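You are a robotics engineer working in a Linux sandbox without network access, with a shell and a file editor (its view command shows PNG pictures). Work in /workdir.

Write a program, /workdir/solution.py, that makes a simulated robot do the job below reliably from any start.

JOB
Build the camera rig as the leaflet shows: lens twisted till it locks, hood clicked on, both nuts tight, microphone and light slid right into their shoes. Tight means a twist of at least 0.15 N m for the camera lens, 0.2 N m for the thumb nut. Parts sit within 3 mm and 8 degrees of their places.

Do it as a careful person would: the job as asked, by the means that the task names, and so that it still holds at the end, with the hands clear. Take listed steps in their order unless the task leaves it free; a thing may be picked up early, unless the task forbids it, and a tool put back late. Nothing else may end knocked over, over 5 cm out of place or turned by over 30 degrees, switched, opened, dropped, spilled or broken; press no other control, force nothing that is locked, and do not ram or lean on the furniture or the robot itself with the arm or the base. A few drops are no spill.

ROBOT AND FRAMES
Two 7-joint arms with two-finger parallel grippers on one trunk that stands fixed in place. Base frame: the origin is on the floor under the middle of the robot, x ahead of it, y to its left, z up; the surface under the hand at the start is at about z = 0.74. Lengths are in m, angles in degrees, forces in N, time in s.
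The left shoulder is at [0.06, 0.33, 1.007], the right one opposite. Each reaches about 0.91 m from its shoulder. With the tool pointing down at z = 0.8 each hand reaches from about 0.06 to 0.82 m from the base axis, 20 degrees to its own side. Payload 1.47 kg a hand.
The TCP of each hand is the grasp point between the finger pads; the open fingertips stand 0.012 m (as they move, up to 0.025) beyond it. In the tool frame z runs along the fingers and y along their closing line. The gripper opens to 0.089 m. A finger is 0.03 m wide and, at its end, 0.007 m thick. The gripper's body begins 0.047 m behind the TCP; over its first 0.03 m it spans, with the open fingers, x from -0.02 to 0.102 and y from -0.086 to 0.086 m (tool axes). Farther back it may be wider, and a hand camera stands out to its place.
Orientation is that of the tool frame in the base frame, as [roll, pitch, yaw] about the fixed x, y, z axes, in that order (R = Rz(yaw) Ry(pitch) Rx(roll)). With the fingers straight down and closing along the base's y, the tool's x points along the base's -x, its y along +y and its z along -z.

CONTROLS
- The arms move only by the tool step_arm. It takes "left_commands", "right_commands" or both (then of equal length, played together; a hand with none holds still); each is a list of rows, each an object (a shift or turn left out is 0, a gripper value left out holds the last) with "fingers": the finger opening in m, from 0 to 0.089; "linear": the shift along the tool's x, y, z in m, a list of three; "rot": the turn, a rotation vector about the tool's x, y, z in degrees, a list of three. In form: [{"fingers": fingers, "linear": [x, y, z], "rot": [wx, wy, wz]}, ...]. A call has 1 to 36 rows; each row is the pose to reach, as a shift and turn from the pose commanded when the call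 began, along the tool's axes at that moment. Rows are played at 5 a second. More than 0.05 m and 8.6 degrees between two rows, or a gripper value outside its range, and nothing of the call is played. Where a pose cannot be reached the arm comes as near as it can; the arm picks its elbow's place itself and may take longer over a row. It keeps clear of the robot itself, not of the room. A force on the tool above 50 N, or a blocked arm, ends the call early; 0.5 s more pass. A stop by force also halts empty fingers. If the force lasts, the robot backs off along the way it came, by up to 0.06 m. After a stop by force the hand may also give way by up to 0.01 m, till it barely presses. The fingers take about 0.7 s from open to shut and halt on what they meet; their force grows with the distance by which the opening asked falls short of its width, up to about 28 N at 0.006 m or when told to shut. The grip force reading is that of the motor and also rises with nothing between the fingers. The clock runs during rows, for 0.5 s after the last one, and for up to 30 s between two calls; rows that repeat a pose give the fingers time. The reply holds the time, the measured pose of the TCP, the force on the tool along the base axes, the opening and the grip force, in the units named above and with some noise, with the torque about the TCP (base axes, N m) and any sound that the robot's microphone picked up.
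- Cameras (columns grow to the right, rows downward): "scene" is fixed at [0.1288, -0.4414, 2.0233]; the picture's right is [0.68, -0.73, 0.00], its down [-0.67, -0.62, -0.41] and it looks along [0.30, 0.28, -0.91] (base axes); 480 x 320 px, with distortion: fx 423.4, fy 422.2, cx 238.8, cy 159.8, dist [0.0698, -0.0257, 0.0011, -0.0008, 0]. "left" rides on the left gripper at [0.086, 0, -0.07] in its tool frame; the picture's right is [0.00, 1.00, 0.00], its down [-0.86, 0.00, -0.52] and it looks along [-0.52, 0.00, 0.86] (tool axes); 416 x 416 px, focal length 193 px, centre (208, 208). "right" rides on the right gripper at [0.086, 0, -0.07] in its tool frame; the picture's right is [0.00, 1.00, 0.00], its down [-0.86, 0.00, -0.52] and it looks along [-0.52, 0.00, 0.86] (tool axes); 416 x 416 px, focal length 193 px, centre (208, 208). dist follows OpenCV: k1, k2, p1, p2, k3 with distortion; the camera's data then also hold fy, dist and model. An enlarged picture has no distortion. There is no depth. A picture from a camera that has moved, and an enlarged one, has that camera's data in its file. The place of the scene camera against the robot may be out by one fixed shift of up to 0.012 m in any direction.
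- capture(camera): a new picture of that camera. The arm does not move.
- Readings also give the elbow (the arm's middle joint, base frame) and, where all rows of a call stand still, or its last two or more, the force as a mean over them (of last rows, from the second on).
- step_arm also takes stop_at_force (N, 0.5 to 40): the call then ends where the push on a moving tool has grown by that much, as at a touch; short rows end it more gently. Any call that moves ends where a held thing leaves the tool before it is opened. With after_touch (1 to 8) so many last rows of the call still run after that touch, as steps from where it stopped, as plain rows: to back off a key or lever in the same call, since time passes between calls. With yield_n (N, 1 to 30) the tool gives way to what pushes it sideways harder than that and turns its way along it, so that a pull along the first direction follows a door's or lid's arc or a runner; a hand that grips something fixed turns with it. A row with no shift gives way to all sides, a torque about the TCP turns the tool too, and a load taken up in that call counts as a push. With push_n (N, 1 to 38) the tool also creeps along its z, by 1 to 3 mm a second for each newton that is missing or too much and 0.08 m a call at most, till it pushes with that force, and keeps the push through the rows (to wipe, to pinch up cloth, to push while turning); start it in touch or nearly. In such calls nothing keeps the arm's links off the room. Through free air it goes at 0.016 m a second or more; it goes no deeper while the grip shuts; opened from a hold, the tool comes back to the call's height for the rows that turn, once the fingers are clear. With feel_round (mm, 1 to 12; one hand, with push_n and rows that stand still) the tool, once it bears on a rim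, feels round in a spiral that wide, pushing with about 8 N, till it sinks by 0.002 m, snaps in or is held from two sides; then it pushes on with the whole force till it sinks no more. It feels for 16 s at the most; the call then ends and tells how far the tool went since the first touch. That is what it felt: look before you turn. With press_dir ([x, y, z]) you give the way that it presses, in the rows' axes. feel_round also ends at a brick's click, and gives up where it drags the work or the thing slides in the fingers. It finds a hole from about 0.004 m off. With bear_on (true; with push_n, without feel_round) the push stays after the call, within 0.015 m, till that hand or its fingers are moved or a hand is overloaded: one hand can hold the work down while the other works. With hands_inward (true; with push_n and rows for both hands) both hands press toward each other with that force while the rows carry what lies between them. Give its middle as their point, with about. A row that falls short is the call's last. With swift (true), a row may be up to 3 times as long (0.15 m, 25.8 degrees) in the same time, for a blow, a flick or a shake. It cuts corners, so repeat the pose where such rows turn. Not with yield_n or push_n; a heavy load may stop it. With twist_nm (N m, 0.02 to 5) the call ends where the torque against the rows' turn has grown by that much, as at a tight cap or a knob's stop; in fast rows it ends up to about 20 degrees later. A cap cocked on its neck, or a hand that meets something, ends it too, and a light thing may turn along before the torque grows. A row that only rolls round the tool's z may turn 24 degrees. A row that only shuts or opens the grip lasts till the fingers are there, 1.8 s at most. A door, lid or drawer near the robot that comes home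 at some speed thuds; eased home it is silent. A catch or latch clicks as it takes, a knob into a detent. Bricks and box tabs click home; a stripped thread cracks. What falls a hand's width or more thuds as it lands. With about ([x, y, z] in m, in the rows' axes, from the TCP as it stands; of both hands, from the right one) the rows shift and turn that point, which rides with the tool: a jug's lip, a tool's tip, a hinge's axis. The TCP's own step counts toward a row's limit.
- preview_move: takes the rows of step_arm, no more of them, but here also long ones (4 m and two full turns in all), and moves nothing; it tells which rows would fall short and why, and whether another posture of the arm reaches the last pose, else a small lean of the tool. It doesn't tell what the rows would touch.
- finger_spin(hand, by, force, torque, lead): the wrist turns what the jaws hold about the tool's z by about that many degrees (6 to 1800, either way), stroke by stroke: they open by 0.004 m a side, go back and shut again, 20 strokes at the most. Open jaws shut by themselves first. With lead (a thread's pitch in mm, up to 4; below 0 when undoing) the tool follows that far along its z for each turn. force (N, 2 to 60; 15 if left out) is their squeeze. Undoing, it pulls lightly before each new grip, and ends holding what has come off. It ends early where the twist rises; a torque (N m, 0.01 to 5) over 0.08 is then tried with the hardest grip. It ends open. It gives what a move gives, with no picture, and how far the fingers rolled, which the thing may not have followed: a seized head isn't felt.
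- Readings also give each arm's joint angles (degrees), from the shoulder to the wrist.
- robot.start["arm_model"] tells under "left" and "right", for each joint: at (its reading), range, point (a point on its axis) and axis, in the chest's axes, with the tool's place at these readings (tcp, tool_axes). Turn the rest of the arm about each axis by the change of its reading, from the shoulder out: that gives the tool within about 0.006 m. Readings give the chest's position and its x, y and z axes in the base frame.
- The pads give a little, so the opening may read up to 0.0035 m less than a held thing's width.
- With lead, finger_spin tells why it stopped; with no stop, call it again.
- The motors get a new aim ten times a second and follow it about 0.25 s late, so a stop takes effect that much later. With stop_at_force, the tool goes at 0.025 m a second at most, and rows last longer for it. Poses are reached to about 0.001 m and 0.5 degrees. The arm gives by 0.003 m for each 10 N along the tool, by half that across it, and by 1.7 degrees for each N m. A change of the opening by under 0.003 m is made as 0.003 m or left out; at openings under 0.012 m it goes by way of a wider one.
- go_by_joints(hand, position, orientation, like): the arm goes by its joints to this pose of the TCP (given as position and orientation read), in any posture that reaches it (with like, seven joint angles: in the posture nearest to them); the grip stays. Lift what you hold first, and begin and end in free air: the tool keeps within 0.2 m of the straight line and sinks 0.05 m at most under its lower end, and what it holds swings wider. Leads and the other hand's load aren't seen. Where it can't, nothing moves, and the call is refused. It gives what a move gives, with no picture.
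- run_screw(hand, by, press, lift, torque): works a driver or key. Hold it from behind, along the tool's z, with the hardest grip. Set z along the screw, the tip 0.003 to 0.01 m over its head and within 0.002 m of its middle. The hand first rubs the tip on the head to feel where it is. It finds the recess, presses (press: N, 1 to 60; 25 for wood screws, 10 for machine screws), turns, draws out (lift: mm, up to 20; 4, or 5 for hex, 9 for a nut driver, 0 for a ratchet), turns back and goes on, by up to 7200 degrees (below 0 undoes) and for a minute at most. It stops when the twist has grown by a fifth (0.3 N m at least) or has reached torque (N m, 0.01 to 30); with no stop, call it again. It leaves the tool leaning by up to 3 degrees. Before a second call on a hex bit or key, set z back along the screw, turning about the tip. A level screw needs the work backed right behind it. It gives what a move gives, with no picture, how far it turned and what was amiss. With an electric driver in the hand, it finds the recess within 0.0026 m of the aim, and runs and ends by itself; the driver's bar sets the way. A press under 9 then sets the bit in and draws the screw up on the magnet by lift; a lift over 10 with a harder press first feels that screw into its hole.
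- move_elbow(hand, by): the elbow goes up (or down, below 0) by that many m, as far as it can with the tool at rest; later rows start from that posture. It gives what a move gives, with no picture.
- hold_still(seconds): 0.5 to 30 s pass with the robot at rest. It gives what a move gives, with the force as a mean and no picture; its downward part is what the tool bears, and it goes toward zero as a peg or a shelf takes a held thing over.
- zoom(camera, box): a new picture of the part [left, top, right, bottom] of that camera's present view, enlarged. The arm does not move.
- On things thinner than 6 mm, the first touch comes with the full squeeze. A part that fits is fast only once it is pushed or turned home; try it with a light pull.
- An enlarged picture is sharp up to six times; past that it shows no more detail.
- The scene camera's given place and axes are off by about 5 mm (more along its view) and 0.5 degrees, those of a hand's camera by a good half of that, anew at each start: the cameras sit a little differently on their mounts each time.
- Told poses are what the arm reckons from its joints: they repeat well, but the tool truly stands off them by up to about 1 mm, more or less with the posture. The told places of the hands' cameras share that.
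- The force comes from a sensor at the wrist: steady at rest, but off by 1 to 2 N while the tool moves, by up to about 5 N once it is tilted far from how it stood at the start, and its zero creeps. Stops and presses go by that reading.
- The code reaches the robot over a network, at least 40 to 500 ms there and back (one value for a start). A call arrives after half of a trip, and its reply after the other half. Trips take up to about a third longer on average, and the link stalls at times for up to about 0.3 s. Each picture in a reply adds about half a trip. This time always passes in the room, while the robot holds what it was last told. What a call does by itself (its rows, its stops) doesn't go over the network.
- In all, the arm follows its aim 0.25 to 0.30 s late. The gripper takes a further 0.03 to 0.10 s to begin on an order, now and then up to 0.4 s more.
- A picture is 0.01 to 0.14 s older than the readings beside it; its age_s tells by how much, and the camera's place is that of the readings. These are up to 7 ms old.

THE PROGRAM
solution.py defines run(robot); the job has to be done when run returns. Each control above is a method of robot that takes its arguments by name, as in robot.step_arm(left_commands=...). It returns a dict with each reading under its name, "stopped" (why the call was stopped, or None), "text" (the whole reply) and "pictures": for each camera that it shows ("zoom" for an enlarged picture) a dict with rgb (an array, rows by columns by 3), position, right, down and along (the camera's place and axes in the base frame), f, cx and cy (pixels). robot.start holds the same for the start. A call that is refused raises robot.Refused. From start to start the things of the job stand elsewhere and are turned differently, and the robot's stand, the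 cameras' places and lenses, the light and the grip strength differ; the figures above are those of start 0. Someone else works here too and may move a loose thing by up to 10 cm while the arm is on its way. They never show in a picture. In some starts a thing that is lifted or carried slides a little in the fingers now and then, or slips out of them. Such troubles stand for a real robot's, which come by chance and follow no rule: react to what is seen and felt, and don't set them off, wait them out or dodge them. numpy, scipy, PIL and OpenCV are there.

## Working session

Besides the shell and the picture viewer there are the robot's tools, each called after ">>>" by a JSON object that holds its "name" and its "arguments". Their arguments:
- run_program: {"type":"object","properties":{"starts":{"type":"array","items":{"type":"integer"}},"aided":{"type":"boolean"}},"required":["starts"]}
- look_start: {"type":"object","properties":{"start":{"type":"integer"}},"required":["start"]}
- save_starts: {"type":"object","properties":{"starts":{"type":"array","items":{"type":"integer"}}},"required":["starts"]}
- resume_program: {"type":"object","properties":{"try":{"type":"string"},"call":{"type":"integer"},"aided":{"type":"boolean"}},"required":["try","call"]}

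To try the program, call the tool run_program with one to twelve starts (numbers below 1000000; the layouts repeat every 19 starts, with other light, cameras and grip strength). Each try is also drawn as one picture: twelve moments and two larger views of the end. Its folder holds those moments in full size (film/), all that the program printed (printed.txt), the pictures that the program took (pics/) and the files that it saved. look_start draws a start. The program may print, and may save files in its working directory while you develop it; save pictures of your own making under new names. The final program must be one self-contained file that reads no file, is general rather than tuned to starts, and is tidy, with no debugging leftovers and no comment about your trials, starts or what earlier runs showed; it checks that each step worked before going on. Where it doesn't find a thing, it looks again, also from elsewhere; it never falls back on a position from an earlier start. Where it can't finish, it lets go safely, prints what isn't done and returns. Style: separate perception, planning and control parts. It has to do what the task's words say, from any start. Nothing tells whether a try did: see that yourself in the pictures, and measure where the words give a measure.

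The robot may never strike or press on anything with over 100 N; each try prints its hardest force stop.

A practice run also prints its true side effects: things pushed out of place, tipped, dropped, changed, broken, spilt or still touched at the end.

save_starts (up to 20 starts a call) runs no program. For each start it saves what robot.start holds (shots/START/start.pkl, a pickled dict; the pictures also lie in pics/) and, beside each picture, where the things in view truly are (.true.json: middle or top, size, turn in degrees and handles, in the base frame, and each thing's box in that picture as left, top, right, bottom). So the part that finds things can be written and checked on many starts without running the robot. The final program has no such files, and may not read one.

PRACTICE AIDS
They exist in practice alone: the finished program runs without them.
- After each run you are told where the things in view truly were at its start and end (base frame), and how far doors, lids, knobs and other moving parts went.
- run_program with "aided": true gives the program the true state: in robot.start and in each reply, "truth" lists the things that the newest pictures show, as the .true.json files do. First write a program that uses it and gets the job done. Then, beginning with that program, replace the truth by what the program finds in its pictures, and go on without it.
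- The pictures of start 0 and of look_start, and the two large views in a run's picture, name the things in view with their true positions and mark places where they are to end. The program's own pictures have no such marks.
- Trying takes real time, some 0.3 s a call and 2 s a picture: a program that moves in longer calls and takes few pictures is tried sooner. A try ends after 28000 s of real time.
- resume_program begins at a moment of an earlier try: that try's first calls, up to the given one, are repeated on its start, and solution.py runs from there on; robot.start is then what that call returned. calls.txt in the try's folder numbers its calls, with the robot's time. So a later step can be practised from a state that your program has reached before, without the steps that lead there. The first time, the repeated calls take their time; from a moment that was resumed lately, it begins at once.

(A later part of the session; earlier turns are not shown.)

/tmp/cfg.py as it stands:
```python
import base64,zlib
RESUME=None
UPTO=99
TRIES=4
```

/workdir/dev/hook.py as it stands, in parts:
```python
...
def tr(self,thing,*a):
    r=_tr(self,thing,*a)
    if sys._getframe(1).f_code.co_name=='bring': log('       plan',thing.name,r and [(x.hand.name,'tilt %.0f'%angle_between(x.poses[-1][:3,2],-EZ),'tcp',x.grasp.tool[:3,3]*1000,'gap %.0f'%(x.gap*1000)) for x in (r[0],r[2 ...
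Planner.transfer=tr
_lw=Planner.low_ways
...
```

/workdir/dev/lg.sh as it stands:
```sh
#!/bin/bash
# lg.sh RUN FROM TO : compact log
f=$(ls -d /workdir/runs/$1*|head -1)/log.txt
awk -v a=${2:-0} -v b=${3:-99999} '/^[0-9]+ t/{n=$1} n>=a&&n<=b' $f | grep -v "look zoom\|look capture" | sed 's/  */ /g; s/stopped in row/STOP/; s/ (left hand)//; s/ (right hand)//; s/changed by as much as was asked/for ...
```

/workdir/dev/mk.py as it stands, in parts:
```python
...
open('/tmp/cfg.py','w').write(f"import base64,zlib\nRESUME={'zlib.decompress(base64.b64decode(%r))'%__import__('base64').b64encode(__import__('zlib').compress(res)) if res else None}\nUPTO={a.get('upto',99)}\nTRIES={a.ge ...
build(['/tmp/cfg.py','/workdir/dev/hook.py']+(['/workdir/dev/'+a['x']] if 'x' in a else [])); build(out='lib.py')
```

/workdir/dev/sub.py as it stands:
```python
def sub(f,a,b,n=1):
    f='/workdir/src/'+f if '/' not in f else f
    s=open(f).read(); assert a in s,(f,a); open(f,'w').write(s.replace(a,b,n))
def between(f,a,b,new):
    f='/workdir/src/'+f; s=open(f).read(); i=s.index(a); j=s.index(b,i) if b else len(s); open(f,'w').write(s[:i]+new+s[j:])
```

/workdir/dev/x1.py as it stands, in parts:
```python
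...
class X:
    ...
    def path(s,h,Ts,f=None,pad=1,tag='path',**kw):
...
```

```bash
cd /workdir; python3 - <<'E'
import sys,re; sys.path.insert(0,'dev')
from sub import sub,between
sub('/workdir/dev/hook.py',"r and bool(r[1])); return r","r and bool(r[1]))\n    return r")
E
W=170 dev/lg.sh 037_start13 47 135 | grep -v "settle\|locate"; echo ...;  W=170 dev/lg.sh 037_start13 182 196
```

```text
 find bar 0.75 (array([791.13, -48.16, 754.79]), -87, np.float64(1.0))
 find camera 0.63 (array([441.23, -19.45, 740.4 ]), -91, np.float64(1.0))
 find light 0.73 (array([ 560.9 , -280.81, 739.62]), -52, np.float64(1.0))
 find microphone 0.77 (array([487.94, 80.33, 740.09]), -75, np.float64(1.0))
 find battery 0.79 (array([ 767.41, -237.14, 740.08]), 104, np.float64(1.0))
 find filter 0.58 (array([ 726.79, -358.24, 744.17]), 100, np.float64(1.0))
 find left grip 0.92 (array([565.78, 19.38, 740.28]), 0, np.float64(1.0))
 find right grip 0.90 (array([714.77, 127.96, 740.26]), 0, np.float64(1.0))
 find lens 0.57 (array([ 533.3 , -118.74, 739.75]), 0, np.float64(1.0))
 find hood 0.61 (array([ 437.89, -210.38, 740.39]), 0, np.float64(1.0))
 find left nut 0.89 (array([596.67, 133.98, 740.16]), 0, np.float64(1.0))
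 find right nut 0.84 (array([655.75, 56.57, 740.06]), 0, np.float64(1.0))
## lost []
STATE 0 call 47
STATE 1 call 47
 plan battery [('right', 'tilt 15', 'tcp', array([ 4.38, 0. , 50.35]), 'gap 40'), ('right', 'tilt 15', 'tcp', array([ 4.38, 0. , 50.35]), 'gap 31')] False
48 t82 cpu8.2 park>travel>swing go_by_joints l [ 329.3 420. 1099.8] F[-0.2 0. 0.2] g88.9 
49 t85 enter>travel>swing go_by_joints r [ 682.3 -224.5 999.7] F[-0.4 -0.4 -0.3] g88.9 
50 t88 pick>enter>glide r [ 761. -211.7 871.9] F[-0.5 -0.2 -0.3] g40.0 
52 t90 bring>pick>glide r [ 764. -221.6 829. ] F[-0.5 -0.2 -0.2] g40.3 
54 t92 pick>close_in>touch {'saf': 6} r [ 766.4 -232.6 790.9] F[-0.5 -0.3 0. ] g40.3 
55 t94 pick>grip>set_fingers r [ 766.4 -232.6 791. ] F[-0.42 -0.36 -0.02] g22.1 
56 t95 bring>pick>glide r [ 766.5 -232.4 820.7] F[-0.5 -0.3 -1.5] g22.1 
 low way [821, 821, 845, 870, 850] turn 166
 preview every row is in reach
59 t103 lined_up>carry>glide r [ 700.6 -113.6 849.9] F[ 0.5 -0.1 -1.3] g22.1 
60 t106 enter>travel>swing go_by_joints l [ 490.5 -108.5 999.8] F[0.1 0.2 0.8] g88.9 
61 t108 post_watch>enter>glide l [ 489.8 -109.3 967.7] F[-0.1 0.2 0.7] g88.9 
64 t110 drop_in>lined_up>glide r [ 700.6 -113.5 850.1] F[ 0.5 0.3 -1.5] g22.1 
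65 t113 drop_in>lined_up>touch {'saf': 4} r [ 699.9 -113.1 817.6] F[ 0.6 0.1 -1.3] g22.1 
69 t117 drop_in>slide_home>touch {'saf': 5} r [ 700.6 -113.2 804.4] F[ 0.6 -0.1 0.2] g22.1 STOP 6: force 
70 t118 drop_in>let_go>set_fingers r [ 700.5 -113.1 804.3] F[ 0.5 -0.02 0.09] g31.2 
71 t120 let_go>back_off>glide r [ 700.7 -129.1 862.4] F[ 0.3 0.1 -0.2] g31.2 
 misplacement battery moved 0.1 mm 0.0 deg [np.float64(0.88), np.float64(0.8), np.float64(1.2)] err[0.5 0.1 1.1]
STATE 2 call 73
 plan camera [('right', 'tilt 0', 'tcp', array([ 5.5 , 0. , 33.42]), 'gap 84'), ('left', 'tilt 15', 'tcp', array([-48.21, 30.96, 22. ]), 'gap 53')] True
74 t123 cpu1.7 travel>rise>glide l [ 490.1 -108.9 1000. ] F[-0.3 0.3 0.6] g88.9 
75 t125 park>travel>swing go_by_joints l [ 329.6 419.6 1100.1] F[-0.1 0.2 0.5] g88.9 
76 t128 travel>rise>glide r [ 699.8 -129. 999. ] F[0.5 0.2 0.1] g31.2 
77 t132 enter>travel>swing go_by_joints r [441.3 -24.5 999.9] F[ 0.3 -0.1 0.1] g31.2 
78 t135 pick>enter>glide r [441.4 -24.6 858.6] F[ 0.1 -0.3 0.3] g84.5 
80 t138 bring>pick>glide r [441.2 -23.4 813.7] F[ 0.2 -0.2 0.2] g84.5 
82 t141 pick>close_in>touch {'saf': 6} r [442.4 -23.2 773.6] F[ 0.2 -0.4 0.2] g84.5 
83 t143 pick>grip>set_fingers r [441.4 -23.4 773.3] F[ 0.1 -0.22 0.54] g66.0 
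84 t145 bring>pick>glide r [442.3 -23.6 804. ] F[ 0.1 -0.1 -3.6] g66.0 
 low way [804, 804, 816, 829, 829] turn 108
 preview every row is in reach
86 t150 hand_over>carry>glide r [448.6 -8.5 828. ] F[ 1.05 -0.37 -2.94] g66.0 
88 t154 enter>travel>swing go_by_joints l [ 356.4 85.4 1000.5] F[ 0.1 0.1 -0.7] g88.9 
89 t156 hand_over>enter>glide l [356.3 85.3 936.7] F[ 0.1 0.3 -0.3] g58.0 
92 t159 bring>hand_over>glide l [379.9 40.8 881. ] F[ 0.1 0.3 -0.1] g58.0 
93 t162 hand_over>close_in>touch {'saf': 6} l [393.9 11.6 849.6] F[ 0. 0.3 -0.2] g58.0 
94 t164 hand_over>grip>set_fingers l [393.7 12.5 848.8] F[-0.25 1.05 -0.22] g43.9 
95 t165 bring>hand_over>set_fingers r [448.5 -8.6 828.4] F[ 1.14 -0.35 -0.18] g79.6 
96 t168 hand_over>back_off>glide r [484.2 -85.7 913.7] F[ 0.9 -0.2 0.5] g79.6 
98 t170 travel>rise>glide r [484.3 -85.3 999.4] F[ 0.8 -0.1 0.7] g79.6 
99 t173 park>travel>swing go_by_joints r [ 330.6 -420.5 1100.4] F[ 0.1 -0.4 0.3] g79.6 
 low way [849, 869, 866, 862, 862] turn 115
 preview every row is in reach
101 t179 lined_up>carry>glide l [651.6 -60.7 862.9] F[ 0.22 0.9 -3.46] g43.9 
102 t182 enter>travel>swing go_by_joints r [ 545.9 -226.3 999.7] F[-0.5 0.5 -0.9] g79.6 
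103 t184 post_watch>enter>glide r [ 545.3 -226. 924.2] F[-0.5 0.1 -0.9] g87.6 
106 t188 cpu2.1 drop_in>lined_up>glide l [651. -61.5 863.5] F[ 0.3 0.1 -4. ] g43.9 
107 t190 drop_in>lined_up>touch {'saf': 4} l [651. -61.3 831. ] F[ 0.1 0.2 -3.7] g43.9 
111 t195 drop_in>slide_home>touch {'saf': 5} l [650.2 -62. 818.6] F[-2.1 -0.5 -2.5] g43.9 STOP 6: force 
112 t196 drop_in>relax>nudge l [650.1 -61.9 818.6] F[-1.15 -0.51 -0.95] g43.9 
113 t198 drop_in>let_go>set_fingers l [650.6 -61.8 817.4] F[ 0.04 0.02 -0.28] g52.5 
114 t199 let_go>back_off>glide l [650.3 -45.9 875. ] F[ 0.2 0.2 -0.2] g52.8 
 misplacement camera moved 0.2 mm 0.1 deg [np.float64(0.7), np.float64(0.5), np.float64(0.5)] err[-0.3 -0.6 1.8]
STATE 3 call 116
117 t231 cpu540.0 travel>rise>glide r [ 545.4 -226. 999.9] F[-0.1 0.4 -1.1] g87.6 
118 t235 park>travel>swing go_by_joints r [ 329.6 -419.9 1100.4] F[0.5 0.4 0. ] g87.6 
119 t236 travel>rise>glide l [650.5 -45.3 951.5] F[ 0.5 -0.1 -0.5] g52.5 
120 t237 travel>rise>glide l [650.2 -44.4 956.8] F[ 0. 0.3 -0.6] g52.8 
## lens: the left hand did not get to its pose (it fell short)
121 t238 recover>rise>glide l [649.9 -43.4 962.1] F[ 0.2 0.3 -0.7] g52.8 
122 t239 recover>rise>glide l [650. -43.3 964.9] F[ 0.1 0. -0.2] g52.5 
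123 t242 cpu2.8 travel>rise>glide l [649.8 -41.9 970.4] F[ 0.2 0.4 -0.4] g52.8 
124 t243 travel>rise>glide l [649.5 -42. 973.3] F[-0.3 0.1 -0.5] g52.8 
## lens: the left hand did not get to its pose (it fell short)
125 t244 recover>rise>glide l [650.2 -40.7 978.8] F[ 0.3 0.7 -0.4] g52.8 
126 t245 recover>rise>glide l [649.1 -40.6 982.1] F[ 0.1 0.4 -0.6] g52.5 
127 t249 cpu2.8 travel>rise>glide l [648.8 -40. 985.5] F[0.3 0.5 0. ] g52.8 
128 t249 travel>rise>glide l [649.4 -38.7 988.9] F[ 0.1 0.2 -0.4] g52.8 
## lens: the left hand did not get to its pose (it fell short)
129 t250 recover>rise>glide l [650.2 -37.5 994.2] F[ 0.1 0.4 -0.5] g52.8 
130 t251 recover>rise>glide l [648.2 -37.6 998.6] F[ 0.1 0.5 -0.3] g52.8 
131 t258 cpu2.9 enter>travel>swing go_by_joints l [ 533.5 -119.2 1000. ] F[-0.2 0.1 -0.1] g52.8 
132 t261 pick>enter>glide l [ 533.1 -119. 861.8] F[ 0. 0. -0.1] g71.5 
134 t263 bring>pick>glide l [ 532.7 -119.8 817.6] F[ 0.2 -0.1 -0.5] g71.5 
...
 locate right grip moved 0.9 mm 0.0 deg [0.83] err[0.3 1.4 0.7]
183 t354 bring>pick>glide r [405.9 12.2 836.3] F[0.8 0.1 0. ] g49.7 
 locate right grip moved 0.2 mm 0.1 deg [0.84] err[0.1 1.4 0.8]
185 t357 pick>close_in>touch {'saf': 6} r [405.8 12.6 796.1] F[0.3 0. 0.1] g49.7 
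186 t358 pick>grip>set_fingers r [405.9 12.5 796. ] F[0.25 0.11 0.1 ] g32.0 
187 t359 bring>pick>glide r [406.4 12.5 826.7] F[ 0.1 0.3 -0.3] g32.0 
 STALE right grip in hand [0.64 1.36 9.46] tilt 0
 locate_held right grip moved 8.2 mm 0.3 deg [0.91] err[-0. 2. 1.4]
 low way [826, 826, 835, 843, 843] turn 0
 preview every row is in reach
190 t361 set_down>carry>glide r [408.1 13. 842.9] F[ 0.24 0.15 -0.17] g32.0 
191 t364 set_aside>set_down>touch {'saf': np.float64(3.17)} r [408.2 13. 804.2] F[0.2 0.1 0.4] g32.0 STOP 12: force 
192 t365 set_down>let_go>set_fingers r [408.2 13. 804.2] F[0.37 0.02 0.18] g40.8 
193 t367 let_go>back_off>glide r [407.8 13.4 864.7] F[ 0.4 0.4 -0.3] g40.8 
 locate right grip moved 0.6 mm 0.1 deg [0.81] err[-0.2 0.5 0.4]
## bar: there is no place to set the bar down
195 t372 cpu4.1 recover>withdraw>set_fingers r [407.7 13.4 864.5] F[ 0.39 0.23 -0.02] g50.7 
196 t374 withdraw>back_off>glide r [408.7 13.2 924.1] F[0.4 0. 0.1] g50.7 
```

```bash
cd /workdir; W=170 dev/lg.sh 037_start13 272 290;  echo ...; W=170 dev/lg.sh 037_start13 330 368
```

```text
273 t522 hand_over>carry>glide r [484.9 -25.3 891.1] F[1.51 0.66 0.23] g3.1 
 locate_held filter moved 1.1 mm 0.9 deg [0.84] err[0.7 0.9 0.2]
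275 t525 enter>travel>swing go_by_joints l [ 510.4 110.4 1000.3] F[ 0.4 0.1 -1.2] g35.6 
276 t527 hand_over>enter>glide l [510.7 110.5 946.3] F[ 0.5 0.2 -0.9] g75.7 
 locate_held filter moved 0.7 mm 0.4 deg [0.78] err[0.8 1.3 0.6]
279 t530 bring>hand_over>glide l [489. 58.3 897.9] F[ 0.7 0.5 -0.8] g75.7 
280 t532 hand_over>close_in>touch {'saf': 6} l [476.1 27.1 869.6] F[ 0.5 0.4 -0.9] g75.7 
281 t534 hand_over>grip>set_fingers l [477.2 28.4 870.8] F[-0.24 2.39 1.67] g0.0 
282 t536 hand_over>grip>set_fingers l [476.5 26.5 869.6] F[ 1.05 1.69 -0.13] g77.5 
283 t537 grip>back_off>glide l [493.4 69.3 908.2] F[ 0.6 0. -0.9] g77.5 
## filter: the fingers did not close on the filter as expected
284 t539 recover>rise>glide l [ 494.6 69.2 1000. ] F[ 0.7 0.1 -0.8] g77.5 
285 t541 recover>rise>glide r [ 484.5 -25.5 1000.1] F[1.8 0.2 0.1] g3.1 
286 t545 park>travel>swing go_by_joints l [ 329.8 420.3 1100.4] F[ 0.2 0.1 -0.3] g77.5 
 low way [1000, 1000, 945, 891, 891] turn 0
 preview every row is in reach
288 t547 hand_over>carry>glide r [484.9 -25.7 890.5] F[ 1.87 0.09 -0.13] g3.1 
 locate_held filter moved 1.0 mm 0.7 deg [0.82] err[ 1. 0.5 -0. ]
290 t550 enter>travel>swing go_by_joints l [ 511.2 110.2 1000.2] F[ 0.6 0.1 -1. ] g77.5 
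...
330 t616 recover>rise>glide r [ 484.3 -25.8 1000. ] F[1.6 0.7 0. ] g3.1 
STATE 4 call 330
 plan lens [('left', 'tilt 60', 'tcp', array([ 8.58, 0. , 31.95]), 'gap 72'), ('left', 'tilt 36', 'tcp', array([ 8.58, 0. , 31.95]), 'gap 63')] False
331 t621 cpu1.9 park>travel>swing go_by_joints r [ 329.6 -420.4 1099.8] F[ 0.5 0.4 -0.5] g3.1 
332 t624 enter>travel>swing go_by_joints l [385.6 -93.8 999.9] F[-0.3 0.2 0.2] g78.0 
333 t627 pick>enter>glide l [386.2 -94. 815.5] F[-0.1 0.6 0.5] g72.0 
 locate lens moved 1.6 mm 0.1 deg [0.95] err[-0.1 -0.8 0.6]
335 t629 bring>pick>glide l [418.8 -75. 792.7] F[0. 0.3 0.8] g72.0 
 locate lens moved 0.3 mm 0.0 deg [0.94] err[ 0. -0.6 0.4]
337 t632 pick>close_in>touch {'saf': 6} l [448.8 -57.9 772. ] F[-0.2 0.2 0.7] g72.0 
338 t634 pick>grip>set_fingers l [448.7 -58. 773.1] F[0.04 0.22 0.88] g54.1 
339 t635 bring>pick>glide l [448.3 -58.1 802.4] F[-0.3 0.2 -0.6] g54.1 
 STALE right nut [ 28.22 -44.05 0.4 ] tilt 0
 locate_held lens moved 1.8 mm 0.6 deg [0.95] err[-0.6 -1.2 1.1]
 low way [803, 803, 809, 815, 795] turn 159
 preview left hand would fall short: row 3, 4, 5, 6, 7 (row 3: joint 7 at its end (1 is at the shoulder); short by 0.016 m and 20.0 degrees; another posture of
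 low way [803, 803, 809, 815, 795] turn 159
 preview left hand would fall short: row 3, 4, 5, 6, 7 (row 3: joint 7 at its end (1 is at the shoulder); short by 0.004 m and 17.0 degrees; another posture of
 NO LOW WAY after 2
343 t638 travel>rise>glide l [448.7 -57.8 999.8] F[-0.4 0.6 -0.5] g54.1 
344 t644 carry>travel>swing go_by_joints l [ 567.7 -109.3 1000.6] F[ 0.1 0.3 -1.2] g53.6 
345 t648 lined_up>carry>glide l [ 566.6 -109.1 795.3] F[-0.1 0.3 -1. ] g53.6 
346 t650 enter>travel>swing go_by_joints r [ 635.2 -178.4 1000.2] F[1.2 0.1 0.1] g3.1 
347 t652 post_watch>enter>glide r [ 635.8 -179.1 969.3] F[1. 0.3 0. ] g3.1 
 locate_rig base moved 2.7 mm 0.1 deg [0.79] err[-0.2 0.3 0.1]
 locate_held lens moved 2.3 mm 0.8 deg [0.75] err[0.3 0.4 0.4]
350 t656 cpu2.8 twist_on>lined_up>glide l [ 565.4 -109.1 794.5] F[ 0.4 0.1 -0.6] g53.6 
351 t657 twist_on>lined_up>touch {'saf': 4} l [ 584.3 -108.9 794.7] F[ 0.1 0.3 -0.9] g53.6 
 locate_rig base moved 0.7 mm 0.1 deg [0.76] err[-0.5 0.6 0.7]
 locate_held lens moved 0.3 mm 0.4 deg [0.82] err[ 0.3 -0.2 0.4]
354 t661 cpu2.7 twist_on>lined_up>settle l [ 583.5 -108.8 795.1] F[ 0.5 0.4 -0.9] g53.6 
355 t662 twist_on>lined_up>settle l [ 583.6 -108.7 794.7] F[ 0.3 0.2 -1. ] g53.6 
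356 t663 twist_on>lined_up>settle l [ 583.7 -108.8 795.4] F[ 0.6 0.3 -0.9] g53.6 
357 t665 twist_on>glide l [ 583.6 -105.8 794.1] F[ 0.5 0.3 -1.4] g53.6 
358 t667 twist_on>slide_home>touch {'saf': 3} l [ 590. -105.8 794.8] F[ 0.6 0.4 -0.9] g53.6 STOP 4: force 
359 t679 twist_on>slide_home>press {'push_n': 8, 'feel_round': 3} l [ 600. -103.9 796.2] F[-6.77 0.11 0.7 ] g53.6 STOP 5: it sank and bears again, or is held from two sid
360 t680 slide_home>relax>nudge l [ 596.7 -103.6 796.5] F[ 1.36 -0.52 -2.76] g53.6 
361 t682 twist_on>slide_home>touch {'saf': 3} l [ 600. -104.2 796.5] F[-0.8 0.8 -1.6] g53.6 STOP 3: force 
362 t684 twist_on>slide_home>touch {'saf': 8} l [ 584.6 -106.1 794.6] F[ 0.8 0.2 -1.1] g53.6 
363 t685 twist_on>lined_up>touch {'saf': 8} l [ 565. -108.9 794.2] F[ 0.2 0. -0.8] g53.6 
## lens: the lens did not go into its place
364 t688 recover>rise>glide l [ 566.1 -109.5 1000.4] F[ 0.4 0.2 -1. ] g53.6 
365 t690 recover>rise>glide r [ 636. -179.3 1000.9] F[ 1.6 0.6 -0.5] g3.1 
 plan lens [('left', 'tilt 36', 'tcp', array([ 9.17, 0.34, 34.12]), 'gap 63')] False
 STALE battery [-6.99 -1.54 -0.2 ] tilt 0
 STALE camera [-6.98 -1.4 -0.16] tilt 90
 locate_held lens moved 1.4 mm 1.8 deg [0.87] err[-0.1 0.5 0.9]
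367 t693 park>travel>swing go_by_joints r [ 330. -419.7 1099.8] F[ 0.4 0.3 -0.4] g3.1 
 low way [1000, 1000, 897, 795, 795] turn 1
 preview every row is in reach
```

```bash
cd /workdir && ls && ls dev src && wc -l src/* && cat build.py && cat dev/mk.py
```

```text
build.py
dev
lib.py
mont.py
pics
runs
shots
solution.py
src
start0
dev:
col.py
crop.py
dims.py
ds.py
e1.py
e10.py
e2.py
e3.py
e4.py
e5.py
e6.py
e7.py
e8.py
e9.py
eye0.pkl
hook.py
lay.py
lg.sh
lib_old.py
mk.py
mo.py
rf.py
sh2.py
show.py
src_old
start0.py
sub.py
sv.py
sv2.py
t.py
tb.py
tc.py
tc2.py
tf.py
tf2.py
tools.py
tp.py
ts.py
x.pkl
x0.py
x1.py
x2.py
x3.py
y1.py
y2.py
y3.py
z1.py

src:
00_head.py
10_shape.py
15_things.py
30_vision.py
32_fit.py
34_find.py
36_eyes.py
40_kin.py
45_plan.py
60_arms.py
70_handle.py
80_job.py
   113 src/00_head.py
   151 src/10_shape.py
   305 src/15_things.py
   167 src/30_vision.py
   107 src/32_fit.py
   169 src/34_find.py
   111 src/36_eyes.py
    95 src/40_kin.py
   501 src/45_plan.py
   145 src/60_arms.py
   240 src/70_handle.py
   304 src/80_job.py
  2408 total
import sys,glob
def build(extra=None,out='solution.py',upto='99'):
    s=''.join(open(f).read() for f in sorted(glob.glob('/workdir/src/*.py')) if f.split('/')[-1][:2]<=upto)
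    for e in extra or []: s+='\n'+open(e).read()
    open('/workdir/'+out,'w').write(s.rstrip()+'\n')
if __name__=='__main__':
    build(sys.argv[1:])
    build(out='lib.py')
import sys,glob,pickle
sys.path.insert(0,'/workdir')
from build import build
a=dict(x.split('=') for x in sys.argv[1:])
res=None
if 'from' in a:
    r,k=a['from'].split(':'); d=glob.glob(f'/workdir/runs/{r}*')[0]; st=pickle.load(open(f'{d}/state{int(k):02d}.pkl','rb'))
    for p in st['start']['pictures'].values(): p['rgb']=[0]*len(p['rgb'])
    st['bare']=st['bare'].astype('float32'); st['clutter']=st['clutter'].astype('float32')
    res=pickle.dumps(st); print('resume',d.split('/')[-1],'call',st['n'])
open('/tmp/cfg.py','w').write(f"import base64,zlib\nRESUME={'zlib.decompress(base64.b64decode(%r))'%__import__('base64').b64encode(__import__('zlib').compress(res)) if res else None}\nUPTO={a.get('upto',99)}\nTRIES={a.get('tries',6)}\n")
build(['/tmp/cfg.py','/workdir/dev/hook.py']+(['/workdir/dev/'+a['x']] if 'x' in a else [])); build(out='lib.py')
```

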